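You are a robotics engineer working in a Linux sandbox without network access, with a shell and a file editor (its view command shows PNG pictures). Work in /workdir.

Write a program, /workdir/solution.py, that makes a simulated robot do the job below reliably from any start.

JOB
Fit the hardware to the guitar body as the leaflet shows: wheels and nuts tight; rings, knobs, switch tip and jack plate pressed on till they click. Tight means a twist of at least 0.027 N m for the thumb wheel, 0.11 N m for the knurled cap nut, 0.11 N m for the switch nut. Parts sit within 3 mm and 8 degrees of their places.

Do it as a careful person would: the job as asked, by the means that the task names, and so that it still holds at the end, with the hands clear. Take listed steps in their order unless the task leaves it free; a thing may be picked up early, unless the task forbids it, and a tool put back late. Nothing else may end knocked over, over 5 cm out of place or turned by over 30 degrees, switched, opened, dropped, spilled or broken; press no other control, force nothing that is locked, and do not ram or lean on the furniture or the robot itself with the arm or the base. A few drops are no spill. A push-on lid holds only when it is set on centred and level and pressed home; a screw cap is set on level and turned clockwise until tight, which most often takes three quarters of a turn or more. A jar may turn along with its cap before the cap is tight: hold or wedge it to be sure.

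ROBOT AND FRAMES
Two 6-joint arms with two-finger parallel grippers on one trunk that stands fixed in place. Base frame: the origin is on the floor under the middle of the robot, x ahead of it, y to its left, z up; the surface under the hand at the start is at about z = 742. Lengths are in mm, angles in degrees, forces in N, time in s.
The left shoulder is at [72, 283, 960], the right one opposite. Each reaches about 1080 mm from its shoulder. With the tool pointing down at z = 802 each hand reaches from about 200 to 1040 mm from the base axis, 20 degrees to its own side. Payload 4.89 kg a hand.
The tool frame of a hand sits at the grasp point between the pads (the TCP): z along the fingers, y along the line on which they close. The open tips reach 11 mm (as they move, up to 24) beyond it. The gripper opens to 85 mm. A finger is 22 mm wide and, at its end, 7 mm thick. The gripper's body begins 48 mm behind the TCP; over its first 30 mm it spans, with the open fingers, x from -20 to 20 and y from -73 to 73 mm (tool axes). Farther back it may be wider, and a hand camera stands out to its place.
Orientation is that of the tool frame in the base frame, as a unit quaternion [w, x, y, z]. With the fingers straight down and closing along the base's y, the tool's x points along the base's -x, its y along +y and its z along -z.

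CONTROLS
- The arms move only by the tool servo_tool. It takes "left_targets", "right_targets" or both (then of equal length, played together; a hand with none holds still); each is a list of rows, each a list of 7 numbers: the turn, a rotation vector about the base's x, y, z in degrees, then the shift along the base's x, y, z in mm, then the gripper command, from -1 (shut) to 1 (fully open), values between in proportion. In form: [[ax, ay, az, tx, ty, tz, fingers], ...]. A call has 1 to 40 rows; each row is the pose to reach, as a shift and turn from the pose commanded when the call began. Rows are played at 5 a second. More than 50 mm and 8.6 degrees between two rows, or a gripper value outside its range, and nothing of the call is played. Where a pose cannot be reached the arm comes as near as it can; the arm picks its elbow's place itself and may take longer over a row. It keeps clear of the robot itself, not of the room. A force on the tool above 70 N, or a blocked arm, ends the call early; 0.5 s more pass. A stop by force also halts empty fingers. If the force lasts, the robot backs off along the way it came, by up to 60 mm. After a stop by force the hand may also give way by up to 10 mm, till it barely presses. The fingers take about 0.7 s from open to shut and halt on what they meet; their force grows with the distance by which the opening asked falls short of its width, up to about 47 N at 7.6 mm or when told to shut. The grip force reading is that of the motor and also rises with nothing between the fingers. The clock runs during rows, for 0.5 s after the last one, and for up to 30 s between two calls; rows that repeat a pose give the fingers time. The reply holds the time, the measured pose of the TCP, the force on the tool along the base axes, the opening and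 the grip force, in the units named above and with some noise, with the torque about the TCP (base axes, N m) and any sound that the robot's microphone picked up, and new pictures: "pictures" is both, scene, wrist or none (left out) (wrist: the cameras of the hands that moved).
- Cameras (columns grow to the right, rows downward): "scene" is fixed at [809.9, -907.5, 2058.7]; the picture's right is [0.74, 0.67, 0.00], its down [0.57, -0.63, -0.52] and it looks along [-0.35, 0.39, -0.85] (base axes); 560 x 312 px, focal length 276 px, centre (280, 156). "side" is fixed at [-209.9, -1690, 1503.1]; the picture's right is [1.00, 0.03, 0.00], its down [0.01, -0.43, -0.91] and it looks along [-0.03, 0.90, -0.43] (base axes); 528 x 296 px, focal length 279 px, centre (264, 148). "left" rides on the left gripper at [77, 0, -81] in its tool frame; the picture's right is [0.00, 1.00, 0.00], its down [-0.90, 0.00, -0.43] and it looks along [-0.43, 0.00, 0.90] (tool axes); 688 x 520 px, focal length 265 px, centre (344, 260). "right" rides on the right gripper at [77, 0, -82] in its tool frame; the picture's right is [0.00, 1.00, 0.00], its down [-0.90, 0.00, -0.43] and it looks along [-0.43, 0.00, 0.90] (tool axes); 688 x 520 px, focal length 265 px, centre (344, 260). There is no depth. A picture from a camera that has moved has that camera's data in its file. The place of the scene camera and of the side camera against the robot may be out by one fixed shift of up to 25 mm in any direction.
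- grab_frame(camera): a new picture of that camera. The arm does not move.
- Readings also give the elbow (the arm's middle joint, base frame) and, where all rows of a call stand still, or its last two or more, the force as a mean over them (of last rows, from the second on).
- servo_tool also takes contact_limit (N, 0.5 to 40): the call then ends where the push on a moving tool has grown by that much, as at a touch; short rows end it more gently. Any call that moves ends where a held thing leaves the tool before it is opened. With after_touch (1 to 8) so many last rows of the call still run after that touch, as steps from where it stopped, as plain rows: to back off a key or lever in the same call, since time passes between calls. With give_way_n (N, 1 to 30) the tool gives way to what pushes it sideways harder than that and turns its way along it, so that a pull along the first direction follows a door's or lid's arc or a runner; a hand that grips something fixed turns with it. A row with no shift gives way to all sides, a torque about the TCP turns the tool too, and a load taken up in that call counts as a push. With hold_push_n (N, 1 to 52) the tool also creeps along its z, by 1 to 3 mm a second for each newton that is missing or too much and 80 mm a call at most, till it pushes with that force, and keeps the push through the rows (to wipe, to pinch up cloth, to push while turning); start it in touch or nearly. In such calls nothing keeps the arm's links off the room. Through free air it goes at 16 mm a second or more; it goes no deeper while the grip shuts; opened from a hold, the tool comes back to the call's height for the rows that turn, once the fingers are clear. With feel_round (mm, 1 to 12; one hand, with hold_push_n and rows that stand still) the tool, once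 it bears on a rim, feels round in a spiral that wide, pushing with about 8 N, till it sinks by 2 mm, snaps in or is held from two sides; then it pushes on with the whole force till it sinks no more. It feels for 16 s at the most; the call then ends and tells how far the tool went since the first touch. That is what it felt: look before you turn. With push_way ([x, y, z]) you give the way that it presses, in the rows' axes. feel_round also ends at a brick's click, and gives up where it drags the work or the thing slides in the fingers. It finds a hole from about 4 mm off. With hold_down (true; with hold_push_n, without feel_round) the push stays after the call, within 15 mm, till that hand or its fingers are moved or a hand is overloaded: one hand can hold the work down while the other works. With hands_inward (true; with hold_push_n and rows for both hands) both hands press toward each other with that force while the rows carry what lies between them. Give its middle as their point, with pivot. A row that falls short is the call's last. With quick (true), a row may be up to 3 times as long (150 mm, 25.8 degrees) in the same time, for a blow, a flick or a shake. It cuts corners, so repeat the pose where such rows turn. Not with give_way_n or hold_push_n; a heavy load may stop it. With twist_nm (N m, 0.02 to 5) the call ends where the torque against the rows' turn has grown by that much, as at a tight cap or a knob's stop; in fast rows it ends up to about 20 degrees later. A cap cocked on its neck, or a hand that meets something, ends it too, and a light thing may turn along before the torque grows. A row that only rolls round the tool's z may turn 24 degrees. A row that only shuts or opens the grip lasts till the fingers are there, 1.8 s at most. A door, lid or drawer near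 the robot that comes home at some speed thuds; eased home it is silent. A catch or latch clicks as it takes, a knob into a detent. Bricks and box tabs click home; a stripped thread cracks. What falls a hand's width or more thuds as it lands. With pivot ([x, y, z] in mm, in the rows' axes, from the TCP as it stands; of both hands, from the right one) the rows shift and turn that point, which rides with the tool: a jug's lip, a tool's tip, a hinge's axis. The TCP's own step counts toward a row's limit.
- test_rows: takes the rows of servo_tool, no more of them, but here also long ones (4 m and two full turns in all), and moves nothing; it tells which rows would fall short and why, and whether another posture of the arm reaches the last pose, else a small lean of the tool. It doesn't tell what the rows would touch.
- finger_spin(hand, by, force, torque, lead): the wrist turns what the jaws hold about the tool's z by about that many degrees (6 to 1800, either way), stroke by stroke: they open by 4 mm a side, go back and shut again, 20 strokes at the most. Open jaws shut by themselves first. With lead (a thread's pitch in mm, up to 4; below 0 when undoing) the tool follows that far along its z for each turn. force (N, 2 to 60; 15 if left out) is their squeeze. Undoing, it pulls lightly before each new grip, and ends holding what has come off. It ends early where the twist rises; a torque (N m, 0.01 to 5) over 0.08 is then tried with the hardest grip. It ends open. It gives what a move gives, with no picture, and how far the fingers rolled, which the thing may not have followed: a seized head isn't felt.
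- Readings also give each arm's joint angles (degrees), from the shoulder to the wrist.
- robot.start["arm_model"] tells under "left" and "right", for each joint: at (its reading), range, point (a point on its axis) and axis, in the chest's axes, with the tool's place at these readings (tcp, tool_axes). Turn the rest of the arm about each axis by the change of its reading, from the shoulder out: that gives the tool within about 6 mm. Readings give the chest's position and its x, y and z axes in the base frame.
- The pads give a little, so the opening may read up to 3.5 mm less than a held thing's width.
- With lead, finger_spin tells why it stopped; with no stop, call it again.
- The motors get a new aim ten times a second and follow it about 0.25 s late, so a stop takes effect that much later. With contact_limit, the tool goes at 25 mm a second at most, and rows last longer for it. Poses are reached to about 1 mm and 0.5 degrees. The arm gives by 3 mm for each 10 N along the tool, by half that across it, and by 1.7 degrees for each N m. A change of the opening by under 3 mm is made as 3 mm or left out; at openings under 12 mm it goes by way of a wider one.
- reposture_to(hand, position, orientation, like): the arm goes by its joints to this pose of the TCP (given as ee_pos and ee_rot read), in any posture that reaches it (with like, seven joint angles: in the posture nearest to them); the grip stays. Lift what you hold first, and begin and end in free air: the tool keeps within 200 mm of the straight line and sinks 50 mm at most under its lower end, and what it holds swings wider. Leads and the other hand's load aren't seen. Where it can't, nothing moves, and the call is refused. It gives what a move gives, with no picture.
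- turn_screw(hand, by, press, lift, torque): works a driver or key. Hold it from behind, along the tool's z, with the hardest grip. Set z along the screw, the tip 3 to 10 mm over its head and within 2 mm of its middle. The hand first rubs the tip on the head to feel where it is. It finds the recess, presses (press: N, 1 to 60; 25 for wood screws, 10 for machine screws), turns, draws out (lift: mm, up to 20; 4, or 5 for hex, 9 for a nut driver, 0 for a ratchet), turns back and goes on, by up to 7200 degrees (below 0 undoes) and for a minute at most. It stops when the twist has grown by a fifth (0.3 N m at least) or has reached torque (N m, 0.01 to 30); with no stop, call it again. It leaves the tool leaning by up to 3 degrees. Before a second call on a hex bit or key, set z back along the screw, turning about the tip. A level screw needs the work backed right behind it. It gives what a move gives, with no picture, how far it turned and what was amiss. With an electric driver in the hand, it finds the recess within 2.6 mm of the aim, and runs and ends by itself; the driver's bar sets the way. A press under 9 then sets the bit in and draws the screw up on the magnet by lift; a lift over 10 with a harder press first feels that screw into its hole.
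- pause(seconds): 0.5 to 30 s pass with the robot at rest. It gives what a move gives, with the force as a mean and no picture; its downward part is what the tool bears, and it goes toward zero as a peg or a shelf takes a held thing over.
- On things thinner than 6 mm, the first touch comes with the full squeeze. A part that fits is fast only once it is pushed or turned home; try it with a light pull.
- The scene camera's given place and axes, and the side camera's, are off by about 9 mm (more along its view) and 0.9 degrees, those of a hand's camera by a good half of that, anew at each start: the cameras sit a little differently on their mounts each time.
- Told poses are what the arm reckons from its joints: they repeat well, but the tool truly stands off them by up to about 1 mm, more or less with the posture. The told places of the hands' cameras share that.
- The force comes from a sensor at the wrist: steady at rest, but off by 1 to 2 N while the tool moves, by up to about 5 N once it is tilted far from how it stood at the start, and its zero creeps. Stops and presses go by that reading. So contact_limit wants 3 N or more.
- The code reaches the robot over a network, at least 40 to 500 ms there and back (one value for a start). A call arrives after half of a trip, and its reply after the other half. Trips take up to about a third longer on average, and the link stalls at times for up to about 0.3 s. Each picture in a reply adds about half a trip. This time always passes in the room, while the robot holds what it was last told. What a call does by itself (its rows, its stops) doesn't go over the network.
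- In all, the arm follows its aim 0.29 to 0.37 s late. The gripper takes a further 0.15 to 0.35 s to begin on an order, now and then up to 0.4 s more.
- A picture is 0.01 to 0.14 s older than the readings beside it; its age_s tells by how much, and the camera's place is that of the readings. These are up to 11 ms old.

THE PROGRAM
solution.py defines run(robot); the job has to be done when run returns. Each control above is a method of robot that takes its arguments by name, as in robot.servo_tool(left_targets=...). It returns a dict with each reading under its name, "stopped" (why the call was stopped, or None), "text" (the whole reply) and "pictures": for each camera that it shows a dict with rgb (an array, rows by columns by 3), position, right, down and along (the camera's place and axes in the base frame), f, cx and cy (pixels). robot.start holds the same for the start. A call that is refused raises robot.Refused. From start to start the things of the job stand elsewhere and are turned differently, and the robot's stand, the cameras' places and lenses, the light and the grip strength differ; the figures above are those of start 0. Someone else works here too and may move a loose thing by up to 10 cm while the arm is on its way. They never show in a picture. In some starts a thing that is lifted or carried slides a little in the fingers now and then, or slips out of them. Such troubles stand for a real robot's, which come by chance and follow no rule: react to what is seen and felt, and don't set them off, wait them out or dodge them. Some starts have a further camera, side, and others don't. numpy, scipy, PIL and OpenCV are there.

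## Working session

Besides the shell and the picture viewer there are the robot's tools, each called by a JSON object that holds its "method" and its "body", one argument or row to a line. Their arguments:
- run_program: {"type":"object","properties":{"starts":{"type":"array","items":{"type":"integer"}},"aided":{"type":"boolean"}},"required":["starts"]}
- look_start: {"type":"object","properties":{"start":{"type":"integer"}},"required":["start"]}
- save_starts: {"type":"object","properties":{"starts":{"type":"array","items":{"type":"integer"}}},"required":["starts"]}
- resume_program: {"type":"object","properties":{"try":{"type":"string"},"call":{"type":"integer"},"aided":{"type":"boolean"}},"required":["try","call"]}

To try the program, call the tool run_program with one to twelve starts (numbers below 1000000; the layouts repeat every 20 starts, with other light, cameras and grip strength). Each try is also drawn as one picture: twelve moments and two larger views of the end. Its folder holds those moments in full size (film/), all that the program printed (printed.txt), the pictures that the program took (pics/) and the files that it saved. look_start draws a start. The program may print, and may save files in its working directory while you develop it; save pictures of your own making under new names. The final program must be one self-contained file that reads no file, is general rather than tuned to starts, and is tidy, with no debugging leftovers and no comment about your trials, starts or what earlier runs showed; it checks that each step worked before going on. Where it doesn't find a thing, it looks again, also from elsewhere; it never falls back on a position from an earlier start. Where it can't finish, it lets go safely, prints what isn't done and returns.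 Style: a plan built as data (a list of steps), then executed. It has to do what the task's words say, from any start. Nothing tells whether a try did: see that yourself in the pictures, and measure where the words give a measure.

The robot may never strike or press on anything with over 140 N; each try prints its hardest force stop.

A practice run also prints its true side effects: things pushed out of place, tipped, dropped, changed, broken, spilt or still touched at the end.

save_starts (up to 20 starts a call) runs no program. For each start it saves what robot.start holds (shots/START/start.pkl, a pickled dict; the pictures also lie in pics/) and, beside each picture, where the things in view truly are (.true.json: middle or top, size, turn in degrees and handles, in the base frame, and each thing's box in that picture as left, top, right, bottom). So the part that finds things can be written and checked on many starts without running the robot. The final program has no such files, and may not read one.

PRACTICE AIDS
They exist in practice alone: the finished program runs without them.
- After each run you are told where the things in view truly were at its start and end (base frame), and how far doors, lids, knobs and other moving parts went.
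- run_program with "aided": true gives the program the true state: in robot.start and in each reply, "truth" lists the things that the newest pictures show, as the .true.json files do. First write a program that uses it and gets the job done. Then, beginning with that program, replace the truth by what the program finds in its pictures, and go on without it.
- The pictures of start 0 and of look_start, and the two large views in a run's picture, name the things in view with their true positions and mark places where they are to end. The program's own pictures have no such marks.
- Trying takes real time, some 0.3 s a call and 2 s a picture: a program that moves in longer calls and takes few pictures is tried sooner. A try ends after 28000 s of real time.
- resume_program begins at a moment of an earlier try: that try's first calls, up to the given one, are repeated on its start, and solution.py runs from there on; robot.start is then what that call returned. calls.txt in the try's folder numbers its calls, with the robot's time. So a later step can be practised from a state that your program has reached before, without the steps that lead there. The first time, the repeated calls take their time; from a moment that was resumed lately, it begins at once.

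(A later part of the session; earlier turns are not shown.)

View /tmp/a.png

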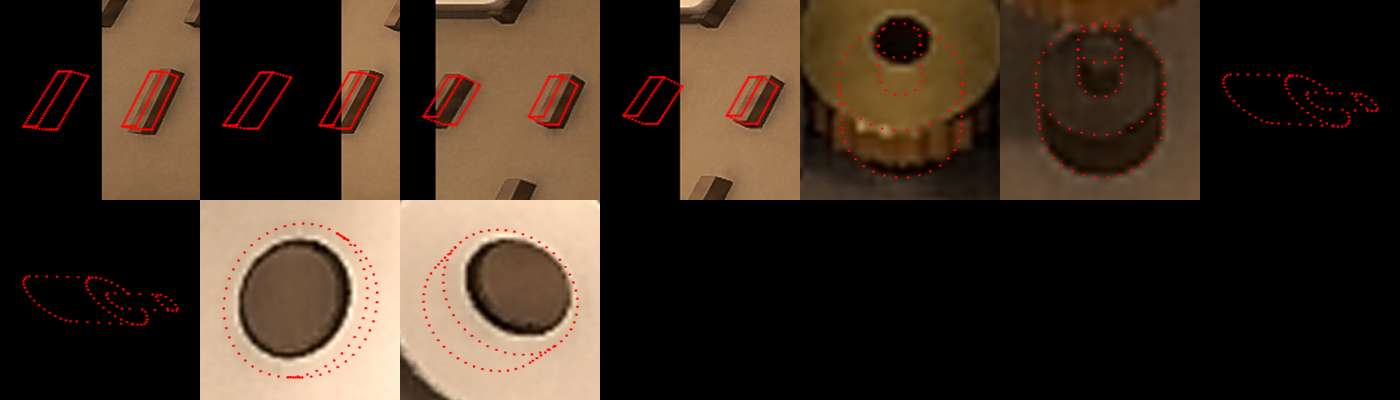

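```bash
cd /workdir && wc -l src/*.py dev/*.py && cat src/10_geometry.py src/20_catalogue.py
```

```text
  205 src/10_geometry.py
  105 src/20_catalogue.py
  137 src/30_arm.py
  162 src/40_view.py
   35 src/45_calibrate.py
  103 src/50_search.py
   51 src/55_relief.py
   57 src/60_bench.py
   30 src/90_plan.py
   34 dev/ba0.py
   32 dev/base0.py
   46 dev/base1.py
   38 dev/c1.py
   10 dev/e1.py
   15 dev/e2.py
   17 dev/e3.py
   22 dev/e4.py
   40 dev/e5.py
   17 dev/e6.py
   51 dev/e7.py
   11 dev/e8.py
   30 dev/geo0.py
   20 dev/h1.py
   33 dev/hook.py
   32 dev/lib.py
   20 dev/me1.py
   32 dev/me2.py
   60 dev/meas.py
   19 dev/mont.py
   17 dev/o0.py
   18 dev/o1.py
    7 dev/t1.py
   13 dev/t2.py
   23 dev/t3.py
   14 dev/t4.py
   13 dev/t5.py
   31 dev/t6.py
    9 dev/t7.py
   11 dev/t8.py
   25 dev/tab.py
 1645 total
"""Fits the hardware to the guitar body in the order of the leaflet.

Things are found by laying the edges of simple solid models on the hand cameras' pictures.
Lengths are in mm and angles in degrees; a pose is a 4 x 4 matrix.
"""
import functools
import itertools
from collections import namedtuple

import cv2
import numpy as np
from scipy.interpolate import CubicSpline
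from scipy.optimize import least_squares
from scipy.spatial.transform import Rotation

# ---------------------------------------------------------------- poses

X, Y, Z = np.eye(3)
FINGERS_DOWN = np.diag([-1.0, 1.0, -1.0, 1.0])


def pose(rotation=None, position=(0, 0, 0)):
    out = np.eye(4)
    if rotation is not None:
        out[:3, :3] = rotation
    out[:3, 3] = position
    return out


def shift(x=0.0, y=0.0, z=0.0):
    return pose(None, (x, y, z))


def scaling(scale):
    return pose(scale * np.eye(3))


def turn(vector):
    """The pose that turns about a rotation vector."""
    return pose(cv2.Rodrigues(np.radians(np.asarray(vector, float)))[0])


def turn_between(start, end):
    return Rotation.from_matrix(end[:3, :3] @ start[:3, :3].T).as_rotvec(degrees=True)


def nudged(start, move=(0, 0, 0), spin=(0, 0, 0)):
    """The pose moved along, and turned in its place about, the outer frame's axes."""
    return pose(turn(spin)[:3, :3] @ start[:3, :3], start[:3, 3] + move)


def inverse(frame):
    return pose(frame[:3, :3].T, -frame[:3, :3].T @ frame[:3, 3])


def apply(frame, points):
    return np.asarray(points) @ frame[:3, :3].T + frame[:3, 3]


def length(vectors):
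    return np.sqrt(np.sum(np.square(vectors), axis=-1))


def unit(vectors):
    return vectors / np.maximum(length(vectors), 1e-9)[..., None]


def angle(a, b):
    return np.degrees(np.arccos(np.clip(unit(a) @ unit(b), -1, 1)))


def heading(frame):
    return np.degrees(np.arctan2(frame[1, 0] - frame[0, 1], frame[0, 0] + frame[1, 1]))


def lean(frame):
    return angle(frame[:3, 2], Z)


# ---------------------------------------------------------------- solid models

class Prism(namedtuple('Prism', 'half_x half_y corner low high x y hollow')):
    """A rounded rectangle drawn out along z: a block, a cylinder, or a hole of that form."""

    @property
    def bounds(self):
        return np.array([(self.x - self.half_x, self.y - self.half_y, self.low),
                         (self.x + self.half_x, self.y + self.half_y, self.high)])

    def distance(self, points):
        """About how far the points lie outside (below zero: inside)."""
        dx = np.abs(points[..., 0] - self.x) - (self.half_x - self.corner)
        dy = np.abs(points[..., 1] - self.y) - (self.half_y - self.corner)
        side = (np.sqrt(np.maximum(dx, 0) ** 2 + np.maximum(dy, 0) ** 2)
                + np.minimum(np.maximum(dx, dy), 0) - self.corner)
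        return np.maximum(side, np.maximum(self.low - points[..., 2], points[..., 2] - self.high))

    def rim(self, spacing):
        """Points round the cross-section, and the outward normals there."""
        core = np.array([self.half_x, self.half_y]) - self.corner
        points, normals = [], []
        signs = np.array([(1, 1), (-1, 1), (-1, -1), (1, -1), (1, 1)])
        for k in range(4):
            count = max(int(round(self.corner * np.pi / 2 / spacing)), 1 if core.max() > 0 else 3)
            around = (k + (np.arange(count) + 0.5) / count) * np.pi / 2
            out = np.c_[np.cos(around), np.sin(around)]
            points.append(core * signs[k] + self.corner * out)
            normals.append(out)
            side = core * (signs[k + 1] - signs[k])
            count = int(round(length(side) / spacing))
            out = (signs[k] + signs[k + 1]) / 2
            points.append(core * signs[k] + self.corner * out + np.outer(np.arange(count) + 0.5, side) / max(count, 1))
            normals.append(np.tile(out, (count, 1)))
        return np.vstack(points) + (self.x, self.y), np.vstack(normals)

    @functools.lru_cache(None)
    def corners(self):
        """A few points whose hull is about the prism."""
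        around = np.radians([90 * quarter + step for quarter in range(4) for step in (0.01, 30, 60, 89.99)])
        out = np.c_[np.cos(around), np.sin(around)]
        ring = np.sign(out) * (self.half_x - self.corner, self.half_y - self.corner) + self.corner * out
        return np.array([(x + self.x, y + self.y, z) for x, y in ring for z in (self.low, self.high)])

    def flanks(self, eye, spacing):
        """Points on the two upright lines along which the prism is seen edge-on."""
        core = np.array([self.half_x, self.half_y]) - self.corner
        eye = eye[:2] - (self.x, self.y)
        count = int((self.high - self.low) / spacing)
        heights = self.low + (np.arange(count) + 0.5) / max(count, 1) * (self.high - self.low)
        lines = [np.empty((0, 3))]
        for sx, sy in itertools.product((1, -1), repeat=2):
            towards = eye - core * (sx, sy)
            reach = np.hypot(*towards)
            if count and reach > self.corner + 1:
                for way in (1, -1):
                    around = np.arctan2(towards[1], towards[0]) + way * np.arccos(self.corner / reach)
                    out = np.array([np.cos(around), np.sin(around)])
                    if out[0] * sx >= 0 and out[1] * sy >= 0:
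                        foot = core * (sx, sy) + self.corner * out + (self.x, self.y)
                        lines.append(np.c_[np.tile(foot, (count, 1)), heights])
        return np.vstack(lines)


def block(size_x, size_y, corner, low, high, x=0.0, y=0.0, hollow=False):
    return Prism(size_x / 2, size_y / 2, min(corner, size_x / 2, size_y / 2), low, high, x, y, hollow)


def disc(diameter, low, high, x=0.0, y=0.0, hollow=False):
    return block(diameter, diameter, diameter, low, high, x, y, hollow)


class Solid:
    """Prisms less the hollow ones, with the edges that a camera sees of them."""

    def __init__(self, prisms, scale=1.0, spacing=1.5):
        self.prisms = [Prism(*(scale * v for v in p[:7]), p.hollow) for p in prisms]
        self.filled = [p for p in self.prisms if not p.hollow]
        self.spacing = spacing
        points, tangents, normals, facing = [], [], [], []
        for prism in self.prisms:
            rim, out = prism.rim(spacing)
            flat = np.zeros(len(rim))
            for height, way in ((prism.low, -1), (prism.high, 1)):
                points.append(np.c_[rim, flat + height])
                tangents.append(np.c_[-out[:, 1], out[:, 0], flat])
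                normals.append(np.c_[out, flat] * (-1 if prism.hollow else 1))
                facing.append(flat + way)
        self.points, self.tangents, self.normals, self.facing = map(
            np.concatenate, (points, tangents, normals, facing))
        self.middle = (self.points.min(0) + self.points.max(0)) / 2
        self.radius = length(self.points - self.middle).max()

    def distance(self, points):
        out = np.min([p.distance(points) for p in self.filled], axis=0)
        for prism in self.prisms:
            if prism.hollow:
                out = np.maximum(out, -prism.distance(points))
        return out

    def hides(self, points, eye):
        """Which of the points the solid hides from the eye, all in its own frame."""
        rays = eye - points + 1e-6
        hidden = np.zeros(len(points), bool)
        for prism in self.filled:
            crossings = (prism.bounds[:, None] - points) / rays
            enter, leave = np.maximum(crossings.min(0).max(1), 0), crossings.max(0).min(1)
            near = (leave > enter + 1e-3) & ~hidden
            if near.any():
                steps = enter[near, None] + (leave - enter)[near, None] * (0.1, 0.3, 0.5, 0.7, 0.9)
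                hidden[near] = (self.distance(points[near, None] + steps[..., None] * rays[near, None]) < -0.12).any(1)
        return hidden

    def edges(self, eye):
        """Points on the edges in sight, their tangents, and which of them lie on the outline."""
        towards = eye - self.points
        wall = np.sum(towards * self.normals, axis=1) > 0
        face = towards[:, 2] * self.facing > 0
        keep = wall | face
        flanks = np.vstack([p.flanks(eye, self.spacing) for p in self.filled])
        points = np.vstack([self.points[keep], flanks])
        tangents = np.vstack([self.tangents[keep], np.tile(Z, (len(flanks), 1))])
        outline = np.r_[(wall ^ face)[keep], np.ones(len(flanks), bool)]
        keep = ~self.hides(points, eye)
        return points[keep], tangents[keep], outline[keep]



# ---------------------------------------------------------------- the things, at scale 1

USUAL_SCALE = 0.96
BODY_OUTLINE = [
    (28.6, -163.2), (39.0, -172.2), (50.1, -184.0), (62.1, -193.7), (80.7, -198.7), (101.7, -194.3),
    (118.9, -180.2), (130.8, -158.6), (133.9, -134.7), (130.3, -109.8), (121.4, -85.8), (110.7, -60.1),
    (104.8, -38.3), (103.4, -20.7), (106.3, 0.1), (115.1, 25.3), (128.9, 52.0), (142.8, 80.8), (149.4, 105.8),
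    (151.4, 129.5), (148.7, 158.7), (138.6, 180.1), (122.3, 191.1), (101.4, 195.2), (80.4, 191.3), (58.5, 182.5),
    (37.0, 176.0), (12.3, 173.3), (-12.5, 176.2), (-36.3, 183.0), (-60.0, 191.4), (-87.2, 196.3), (-111.8, 191.1),
    (-130.7, 178.2), (-144.3, 155.5), (-151.5, 126.4), (-152.5, 98.4), (-146.6, 70.4), (-133.6, 43.0),
    (-118.0, 21.3), (-106.5, 1.8), (-102.0, -18.7), (-104.0, -39.3), (-111.8, -61.9), (-116.9, -86.0),
    (-111.8, -108.7), (-99.2, -122.6), (-80.9, -129.2), (-62.3, -132.6), (-48.0, -139.1), (-37.2, -149.1),
    (-28.6, -154.2)]
NECK_POCKET = [(-28.5, -91.5), (28.5, -91.5)]
BODY_THICKNESS = 42
CAVITIES = [block(71.6, 39.6, 3.3, -16, 0, 0, 48), block(71.6, 19.6, 10, -16, 0, 0, -12),
            block(71.6, 19.6, 10, -16, 0, 0, -66), disc(17.8, -16, 0, -86, 157)]


@functools.lru_cache(None)
def body_loops():
    """The edges of the body's top as closed chains of points: the outline, then the cavities."""
    knots = np.r_[0, np.cumsum(length(np.diff(BODY_OUTLINE, axis=0)))]
    curve = CubicSpline(knots, BODY_OUTLINE)(np.arange(0, knots[-1], 3))
    corners = np.array([BODY_OUTLINE[-1], *NECK_POCKET, BODY_OUTLINE[0]])
    pocket = [np.linspace(a, b, 20, endpoint=False) for a, b in zip(corners, corners[1:])]
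    loops = [np.vstack([curve, *pocket])] + [cavity.rim(1.5)[0] for cavity in CAVITIES]
    return [np.c_[loop, np.zeros(len(loop))] for loop in loops]


def pins(places, *steps):
    """Stepped pins, each step a (diameter, top), standing at the places."""
    lows = [0] + [top for _, top in steps]
    return [[disc(diameter, low, top, x, y) for (diameter, top), low in zip(steps, lows)] for x, y in places]


STUDS, POSTS, SWITCH = [(-41, 137), (41, 137)], [(-37, 95), (37, 95)], (-79, -78)
INNER_POTS, OUTER_POTS = [(-88, 98), (-88, 50)], [(-122, 122), (-124, 74)]
BODY_PINS = (pins(STUDS, (13.5, 3.5), (7.4, 18)) + pins(POSTS, (7.3, 2), (3.3, 16.6))
             + pins(INNER_POTS + OUTER_POTS, (11, 2), (5.7, 14.1))
             + pins([SWITCH], (10.1, 7.9), (5.5, 14), (3.2, 22.2)))


class BodyModel:
    """The edges of the guitar body's top and of the pins that stand on it."""

    def __init__(self, scale=1.0):
        self.points = scale * np.vstack(body_loops())
        self.tangents = unit(np.vstack([np.roll(loop, -1, 0) - np.roll(loop, 1, 0) for loop in body_loops()]))
        self.pins = [Solid(pin, scale, 2) for pin in BODY_PINS]

    def edges(self, eye):
        own = self.points, self.tangents, np.ones(len(self.points), bool)
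        return [np.concatenate(column) for column in zip(own, *(pin.edges(eye) for pin in self.pins))]


BOARD = block(340, 850, 8, -14, 0)

# The furniture keeps its size. It is given from the board's middle, with heights above the table.
TABLE = block(555, 940, 1, -1, 0, 62)
EASEL_BASE = block(170, 440, 1, 0, 50, 256)
LEAFLET = [block(10, 430, 1, 50, 67 + 17 * k, 175 + 10 * k) for k in range(18)]
NEIGHBOURS = [block(450, 300, 1, 0, 45, -160, 635), block(240, 320, 1, 0, 90, 200, 637)]

# across:  the width between the pads, which close along the part's x
# tips:    how high above the part's foot the fingertips are to be
# turns:   in how many turns about its z the part looks the same (0: in all)
# rests:   the turns about its y in which it can lie
# shade:   1 for a light part, -1 for a dark one, 0 for one that mirrors
# marks:   what tells its top from its foot where the form doesn't
Kind = namedtuple('Kind', 'name prisms across tips turns rests shade marks', defaults=[()])


def poles(*rows):
    return [disc(4, 26, 26.1, x, 10.4 * (k - 2.5)) for x in rows for k in range(6)]


NARROW_PICKUP = [block(18, 70, 9, 0, 7.5), block(18, 70, 9, 7.5, 25.7)]
KNOB = [disc(21.2, 0, 14.4)]

TAILPIECE = Kind('tailpiece', [block(18, 99, 9, 0, 6.6), block(14, 60, 3, 6.6, 12.3),
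                               disc(8.7, 0, 6.6, 0, -41, True), disc(8.7, 0, 6.6, 0, 41, True)],
                 18, 1, 2, (0, 90, 180), 0)
WHEEL = Kind('thumb wheel', [disc(16.1, 0, 5), disc(4.3, 0, 5, hollow=True)], 16.6, 0.3, 0, (0, 90), 0)
BRIDGE = Kind('bridge', [block(12, 85, 4, 0, 8), block(3.3, 61, 0.5, 8, 11.5),
                         disc(4.8, 0, 8, 0, -37, True), disc(4.8, 0, 8, 0, 37, True)],
              12, 1, 2, (0, 90, 180), 0)
CAP_NUT = Kind('cap nut', [disc(14.7, 0, 13.7), disc(8.4, 0, 10, hollow=True)], 15.2, 7.5, 0, (0, 90, 180), 0)
SILVER_PICKUP = Kind('silver pickup', [block(38, 70, 2.5, 0, 7.5), block(37.6, 69.6, 2.5, 7.5, 25.7)],
                     38, 18.5, 2, (0, 90, 180), 0, poles(-9.5, 9.5))
BLACK_PICKUP = Kind('black pickup', NARROW_PICKUP, 18, 18.5, 2, (0, 90, 180), -1, poles(0))
WHITE_PICKUP = Kind('white pickup', NARROW_PICKUP, 18, 18.5, 2, (0, 90, 180), 1, poles(0))
WIDE_RING = Kind('wide ring', [block(50, 90, 5, 0, 5), block(39.7, 71.6, 3.3, 0, 5, hollow=True)], 50, 1.3, 2, (0,), 1)
NARROW_RING = Kind('narrow ring', [block(30, 90, 5, 0, 5), block(19.6, 71.6, 10, 0, 5, hollow=True)],
                   30, 1.3, 2, (0,), 1)
JACK_PLATE = Kind('jack plate', [block(34, 34, 4, 14.5, 16.2), disc(16, 0, 14.5), disc(11, 16.2, 18.6),
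                                 disc(6.4, 12, 18.6, hollow=True)], 34, 13, 4, (0, 35, 170), 0)
WASHER = Kind('switch washer', [disc(33.6, 0, 1.6), disc(12.4, 0, 1.6, hollow=True)], 34, -1.3, 0, (0,), 1)
SWITCH_NUT = Kind('switch nut', [disc(18.2, 0, 5.8), disc(12.3, 0, 5.8, hollow=True)], 18.7, 1.8, 0, (0, 90), 0)
SWITCH_TIP = Kind('switch tip', [disc(9.3, 0, 12.6), disc(7.6, 12.6, 15), disc(4, 0, 8, hollow=True)],
                  9.8, 3, 0, (0, 90), 0)
CREAM_KNOB = Kind('cream knob', KNOB + [disc(7, 0, 11, hollow=True)], 21.4, 3, 0, (0, 90, 180), 1)
BLACK_KNOB = CREAM_KNOB._replace(name='black knob', shade=-1)
```

```bash
cd /workdir && cat src/30_arm.py src/40_view.py src/45_calibrate.py
```

```text
# ---------------------------------------------------------------- the arms

OPEN, SHUT = 85.0, 0.0


class Trouble(Exception):
    """Something did not go as it should."""


def tip_depth(width):
    """How far the fingertips reach beyond the TCP at this opening."""
    return np.sqrt(57.15 ** 2 - (width / 2 - 5.3) ** 2) - 33.05


def hand_pieces(width):
    """The corners of the convex pieces that make up the gripper, in the tool's frame."""
    gap, tip = width / 2, tip_depth(width)
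    finger = [(11, [(gap, tip), (gap + 7, tip), (gap + 7, tip - 38), (gap, tip - 38)]),
              (7.5, [(gap + 7, tip - 3), (gap + 14, tip - 11), (gap + 18, tip - 42), (gap + 7, tip - 42)]),
              (18, [(gap + 1, tip - 45), (gap + 7, tip - 42), (gap + 15, tip - 46), (24, -78), (4, -78)]),
              (14, [(gap + 7, tip - 43), (gap + 30, tip - 45), (73, -88 - gap / 3), (30, -95)])]
    palm = [(20, 20, -52), (32, 22, -70), (38, 36, -88)]
    pieces = [[(x, side * y, z) for x in (-half, half) for y, z in shape] for half, shape in finger for side in (1, -1)]
    pieces.append([(sx * x, sy * y, z) for sx in (1, -1) for sy in (1, -1) for x, y, z in palm])
    return [np.array(piece, float) for piece in pieces]


@functools.lru_cache(None)
def hand_points(width):
    """Points all over the gripper and its camera, in the tool's frame."""
    camera = np.array(list(itertools.product((50, 102), (-23, 23), (-118, -68))), float)
    flange = np.array(list(itertools.product((-38, 38), (-38, 38), (-200, -95))), float)
    points = [np.linspace(a, b, 7) for piece in hand_pieces(width) + [camera, flange]
              for a, b in itertools.combinations(piece, 2)]
    return np.unique(np.vstack(points).round(1), axis=0)


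class Arm:
    """One arm: what it last read, what it can reach, and its moves."""

    BALL = 58 * unit(np.array([p for p in itertools.product((-1, 0, 1), repeat=3) if any(p)], float))

    def __init__(self, robot, side):
        self.robot, self.side = robot, side
        model = robot.start['arm_model'][side]
        joints, across = np.array(model['point']), np.array(model['axis'][1])
        self.base = joints[0] + robot.start['chest position']
        self.offset = (joints[6] - joints[0]) @ across
        self.span = length(np.cross(joints[[3, 4]] - joints[[1, 3]], across)).sum()
        self.wrist, self.hand = np.abs(model['axis'][5:] @ (model['tcp'] - joints[5]))
        self.mount = np.eye(4)
        self.read(robot.start)
        self.aim, self.readings = self.tool, 1
        self.fingers = min(self.width, OPEN)

    def read(self, reply):
        w, x, y, z = reply[self.side + '_ee_rot']
        self.tool = pose(Rotation.from_quat([x, y, z, w]).as_matrix(), reply[self.side + '_ee_pos'])
        self.force = np.array(reply[self.side + '_force'])
        self.moment = np.array(reply[self.side + '_moment'])
        self.width = reply[self.side + '_gripper_width']
        self.stopped = reply['stopped']
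        self.heard = str(reply.get('heard') or '')
        note('read', self, reply)  # dev

    def posture(self, tool):
        """For a pose of the tool: the wrist's three joints, and the angle of the last."""
        last = tool[:3, 3] - self.hand * tool[:3, 2]
        x, y, _ = last - self.base
        bearing = np.arctan2(y, x) - np.arcsin(self.offset / max(np.hypot(x, y), 200))
        across = np.array([-np.sin(bearing), np.cos(bearing), 0])
        link = unit(np.cross(tool[:3, 2], across))
        middle = last - self.wrist * link
        roll = np.degrees(np.arctan2(link @ tool[:3, 1], -link @ tool[:3, 0]))
        return np.array([middle - self.offset * across, middle, last]), roll

    def slack(self, tool):
        """About how many mm the pose lies inside the arm's reach."""
        joints, roll = self.posture(tool)
        first = joints[0] - self.base
        return min(self.span - 6 - length(first), length(first[:2]) - 190, 10 * (168 - abs(roll)))

    def body_points(self, tool, width):
        wrist = self.posture(tool)[0][:, None] + self.BALL
        return np.vstack([apply(tool, hand_points(round(width))), *wrist])

    def turning(self, start, end, count):
        """Orientations from start to end, the way round that the last joint allows."""
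        axis = np.cross(start[:3, 2], end[:3, 2])
        swing = unit(axis) * angle(start[:3, 2], end[:3, 2])
        twist = heading(inverse(turn(swing) @ start) @ end)
        twist += 360 * round((self.posture(end)[1] - self.posture(start)[1] - twist) / 360)
        count = max(count, int((abs(twist) + length(swing)) / 8) + 1)
        return [turn(swing * t) @ start @ turn(Z * twist * t) for t in np.linspace(0, 1, count + 1)]

    def follow(self, path, stride=40.0, rest=0, **options):
        """Moves through the poses and rests some rows at the last; tells why it stopped early, if it did."""
        poses = []
        for start, end in zip([self.aim, *path], path):
            move, spin = end[:3, 3] - start[:3, 3], turn_between(start, end)
            count = int(max(length(move) / stride, length(spin) / 8.3)) + 1
            poses += [nudged(start, move * k / count, spin * k / count) for k in range(1, count + 1)]
        poses += poses[-1:] * rest
        while poses:
            rows = []
            for target in poses[:40]:
                spin = turn_between(self.aim, target)
                if length(spin) > 160 or rows and length(spin - rows[-1][:3]) > 8.5:
                    break
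                rows.append([*spin, *(target - self.aim)[:3, 3], 2 * self.fingers / OPEN - 1])
            self.read(self.robot.servo_tool(**{self.side + '_targets': np.round(rows, 4).tolist()}, **options))
            self.track(poses[len(rows) - 1], options)
            poses = [] if self.stopped else poses[len(rows):]
        return self.stopped

    def track(self, target, options):
        """Keeps up with the commanded pose, which the rows count from and the readings scatter around."""
        if 'hold_push_n' in options:
            target = nudged(target, Z * (self.tool[2, 3] - 0.3 * self.force[2] - target[2, 3]))
            self.aim = nudged(target, (self.tool - target)[:3, 3] * (1, 1, 0)) if 'feel_round' in options else target
            self.readings = 1
            return
        move, spin = (self.tool - target)[:3, 3], turn_between(target, self.tool)
        self.readings = 1 if self.stopped or length(move) > 2 or length(spin) > 1.5 else min(self.readings + 1, 8)
        self.aim = nudged(target, move / self.readings, spin / self.readings)

    def move_by(self, move, **options):
        return self.follow([nudged(self.aim, move)], **options)

    def set_fingers(self, width):
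        self.fingers = float(np.clip(width, SHUT, OPEN))
        self.follow([self.aim], rest=2)

    def look(self):
        return View(self.robot.grab_frame(camera=self.side)['pictures'][self.side], self)


# ---------------------------------------------------------------- pictures

EDGE_CONTRAST, FAINT_CONTRAST = 12, 5


GAIN = 2.5
class View:
    """A picture with the place of its camera."""

    def __init__(self, picture, arm=None):
        axes = np.transpose([picture['right'], picture['down'], picture['along']])
        self.told = pose(Rotation.from_matrix(axes).as_matrix(), picture['position'])
        self.focal, self.centre = picture['f'], np.array([picture['cx'], picture['cy']]) - 0.5
        self.rgb = np.asarray(picture['rgb'], np.uint8)
        self.arm = arm
        self.hand = [apply(arm.tool, piece) for piece in hand_pieces(arm.width)] if arm else []
        self.remount(arm.mount if arm else np.eye(4))
        note('view', self, picture)  # dev

    def remount(self, mount, margin=3):
        """Corrects the camera's place, and marks which pixels the gripper leaves free."""
        self.camera = self.told @ mount
        self.eye = self.camera[:3, 3]
        free = np.pad(np.ones(np.subtract(self.rgb.shape[:2], 2), np.uint8), 1)
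        for piece in self.hand:
            self.paint(free, piece, 0)
        self.free = cv2.erode(free, np.ones((2 * margin + 1,) * 2, np.uint8))
        self.overlook([])

    def overlook(self, things):
        """Leaves open to a search only those free pixels that show none of these known things."""
        known = np.zeros_like(self.free)
        for corners in things:
            self.paint(known, corners, 1)
        self.open, self.fields = self.free & ~cv2.dilate(known, np.ones((5, 5), np.uint8)), {}

    def project(self, points):
        local = (points - self.eye) @ self.camera[:3, :3]
        return local[..., :2] * (self.focal / np.maximum(local[..., 2:], 1)) + self.centre

    def paint(self, image, corners, value):
        cv2.fillConvexPoly(image, cv2.convexHull(np.rint(self.project(corners)).astype(np.int32)), value)

    def smooth(self):
        """The picture with its grain evened out and its dark tones spread."""
        return 16 * np.sqrt(cv2.GaussianBlur(self.rgb.astype(np.float32), (0, 0), 0.7) + 12)

    def field(self, blur):
        """For each pixel: the doubled direction of the edges near it (two layers), its lightness, and if it is open."""
        if blur not in self.fields:
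            directions = cv2.GaussianBlur(self.ridges * self.open[..., None], (0, 0), blur) * (blur * GAIN)
            lightness = np.clip((cv2.cvtColor(self.rgb, cv2.COLOR_RGB2GRAY) - np.float32(95)) / 35, -1, 1)
            self.fields[blur] = np.dstack([directions, lightness, self.open]) * self.open[..., None]
        return self.fields[blur]

    def ridges(self):
        """The picture's edges, one pixel thin, as vectors at twice the angle of their normals."""
        dx, dy = (cv2.Sobel(self.smooth, -1, *order, scale=1 / 8) for order in ((1, 0), (0, 1)))
        doubled = np.dstack([np.sum(dx * dx - dy * dy, 2), np.sum(2 * dx * dy, 2)])
        power = length(doubled)
        normal = np.arctan2(doubled[..., 1], doubled[..., 0]) / 2
        pixels = np.dstack(np.indices(power.shape, np.float32)[::-1])
        beside = [cv2.remap(power, pixels + way * np.dstack([np.cos(normal), np.sin(normal)]), None, cv2.INTER_LINEAR)
                  for way in (1, -1)]
        crest = (power >= np.maximum(*beside)) * self.free
        return doubled * (crest / (power + FAINT_CONTRAST ** 2))[..., None]

    def seek(self, points, tangents, reach):
        """Looks across the model's edges for edges in the picture, about that many pixels far.

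        Gives each point's pixel, the direction across, the offset found, and how well it is borne out.
        """
        pixels = self.project(points)
        along = unit(self.project(points + 0.1 * tangents) - pixels)
        across = along[:, ::-1] * (-1, 1)
        steps = np.arange(-np.ceil(2.5 * reach) - 1, np.ceil(2.5 * reach) + 1.1, 0.5)
        lines = pixels[:, None] + across[:, None] * steps[:, None]
        profile = sum(sample(self.smooth, lines + k * along[:, None]) for k in (-0.8, 0.8)) / 2
        slope = length(profile[:, 2:] - profile[:, :-2])
        before, here, after = slope[:, :-2], slope[:, 1:-1], slope[:, 2:]
        peak = (here > before) & (here >= after)
        offsets = steps[2:-2] + peak * 0.25 * (before - after) / np.minimum(before + after - 2 * here, -1e-6)
        weights = peak * here ** 2 / (here ** 2 + EDGE_CONTRAST ** 2) * np.exp(-0.5 * (offsets / reach) ** 2)
        total = weights.sum(1)
        return pixels, across, (weights * offsets).sum(1) / np.maximum(total, 1e-9), weights.max(1)


def sample(image, pixels, how=cv2.INTER_LINEAR):
    """The image's values at the pixels (column, row), zero outside."""
    flat = np.asarray(pixels, np.float32).reshape(-1, 2)
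    padded = np.zeros((len(flat) // 256 + 1, 256, 2), np.float32)
    padded.reshape(-1, 2)[:len(flat)] = flat
    values = cv2.remap(image, padded, None, how).reshape(-1, *image.shape[2:])
    return values[:len(flat)].reshape(*np.shape(pixels)[:-1], *image.shape[2:])


def grid(xs, ys, z):
    """Points on a level plane; rows run along y and columns along x."""
    return np.stack(np.broadcast_arrays(xs[None], ys[:, None], z), axis=-1)


def spot_body(views, around, reach, cell, yaws, scales):
    """Matches the body's outline to the blue-green in the views: its likeness, pose and seeming scale."""
    points = grid(*(np.arange(-reach, reach, cell) + around[k] for k in (0, 1)), around[2])
    votes, seen = 0, 0
    for view in views:
        red, green, blue = cv2.split(cv2.blur(view.rgb, (3, 3)).astype(np.float32))
        teal = (np.minimum(green, blue) - red) / (np.minimum(green, blue) + red + 15)
        pixels = view.project(points)
        votes += sample(np.clip((teal - 0.1) * 10, -1, 1) * view.free, pixels)
        seen += sample(view.free, pixels)
    votes /= np.maximum(seen, 1)
    half = int(230 / cell)
    found = []
    for yaw, scale in itertools.product(yaws, scales):
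        outline, *holes = [np.rint(apply(turn(Z * yaw), loop)[:, :2] * scale / cell + half).astype(np.int32)
                           for loop in body_loops()]
        shape = cv2.fillPoly(np.zeros((2 * half + 1,) * 2, np.float32), [outline, *holes], 1)
        band = np.ones((2 * round(15 / cell) + 1,) * 2, np.uint8)
        pattern = 2 * shape - cv2.dilate(shape, band) - 0.7 * cv2.erode(shape, band)
        _, likeness, _, (column, row) = cv2.minMaxLoc(cv2.filter2D(votes, -1, pattern / np.abs(pattern).sum()))
        found.append((likeness, shift(*points[row, column]) @ turn(Z * yaw), scale))
    return max(found, key=lambda match: match[0])


def in_sight(model, frame, view, relief):
    """The model's edge points and tangents that the view shows with the model at that pose."""
    points, tangents, _ = model.edges(apply(np.linalg.inv(frame), view.eye))
    shown = sample(view.free, view.project(apply(frame, points)), cv2.INTER_NEAREST) > 0
    if relief:
        shown &= ~relief.hides(apply(frame, points), view.eye)
    return points[shown], tangents[shown]


def align(model, views, placing, spread, reaches, values=None, relief=None):
    """Lays the model's edges on those in the views, seeking them ever more narrowly.

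    placing(values, view) is the model's pose for some values, and spread tells how far each may lie from zero.
    Gives the best values, and for each view how well each of its edge points is borne out.
    """
    values = np.zeros(len(spread)) if values is None else values
    for count, reach in enumerate(reaches):
        if count % 4 == 0:
            sights = [in_sight(model, placing(values, view), view, relief) for view in views]
        stiffness = np.diag(np.asarray(spread, float) ** -2)
        pull = -stiffness @ values
        supports = []
        for view, (points, tangents) in zip(views, sights):
            frame = placing(values, view)
            pixels, across, offsets, support = view.seek(apply(frame, points), tangents @ frame[:3, :3].T, reach)
            moved = [view.project(apply(placing(values + step, view), points)) for step in 1e-4 * np.eye(len(values))]
            slopes = np.sum((moved - pixels) * across, axis=2) / 1e-4
            weights = support / (support + 0.3) / (2 * reach ** 2)
            stiffness += (slopes * weights) @ slopes.T
            pull += (slopes * weights) @ offsets
            supports.append(support)
        values = values + np.linalg.solve(stiffness, pull)
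    return values, supports


def calibrate(views, body):
    """From views all round the body: its pose, its scale, each camera's true seat, and how well all agrees."""
    sides = sorted({view.arm.side for view in views})
    spread = np.array([30, 30, 15, 0.05, 0.05, 10, 0.06] + [8, 8, 8, 1.5, 1.5, 1.5] * len(sides))

    def mount(values, side):
        return nudged(np.eye(4), *values[7 + 6 * sides.index(side):][:6].reshape(2, 3))

    def placing(values, view):
        correction = view.camera @ inverse(view.told @ mount(values, view.arm.side))
        return correction @ nudged(body, values[:3], values[3:6]) @ scaling(USUAL_SCALE + values[6])

    marks, spotted = body_loops()[0][::12], []
    for view in views:
        view.remount(np.eye(4), 25)
        _, frame, scale = spot_body([view], body[:3, 3], 260, 4, heading(body) + np.arange(-10, 11, 2.5),
                                    np.arange(0.8, 1.15, 0.04))
        pixels = view.project(apply(frame, scale * marks))
        spotted.append((view, pixels, sample(view.free, pixels)[:, None] / 15))

    def misfits(values):
        gaps = [weight * (view.project(apply(placing(values, view), marks)) - pixels) for view, pixels, weight in spotted]
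        return np.r_[np.ravel(gaps), values / spread]

    values = least_squares(misfits, np.zeros(len(spread)), x_scale=spread, loss='soft_l1', max_nfev=12).x
    note('coarse', values)  # dev
    for reaches in ((9, 9, 7, 7, 5, 5, 4, 3), (3, 2, 2, 1.5, 1.5, 1, 1, 0.8)):
        values, supports = align(BodyModel(), views, placing, spread, reaches, values)
        for view in views:
            view.remount(mount(values, view.arm.side))
    note('calibrated', values, np.array([support.mean() for support in supports]))  # dev
    return (nudged(body, values[:3], values[3:6]), USUAL_SCALE + values[6],
            {side: mount(values, side) for side in sides}, min(support.mean() for support in supports))
```

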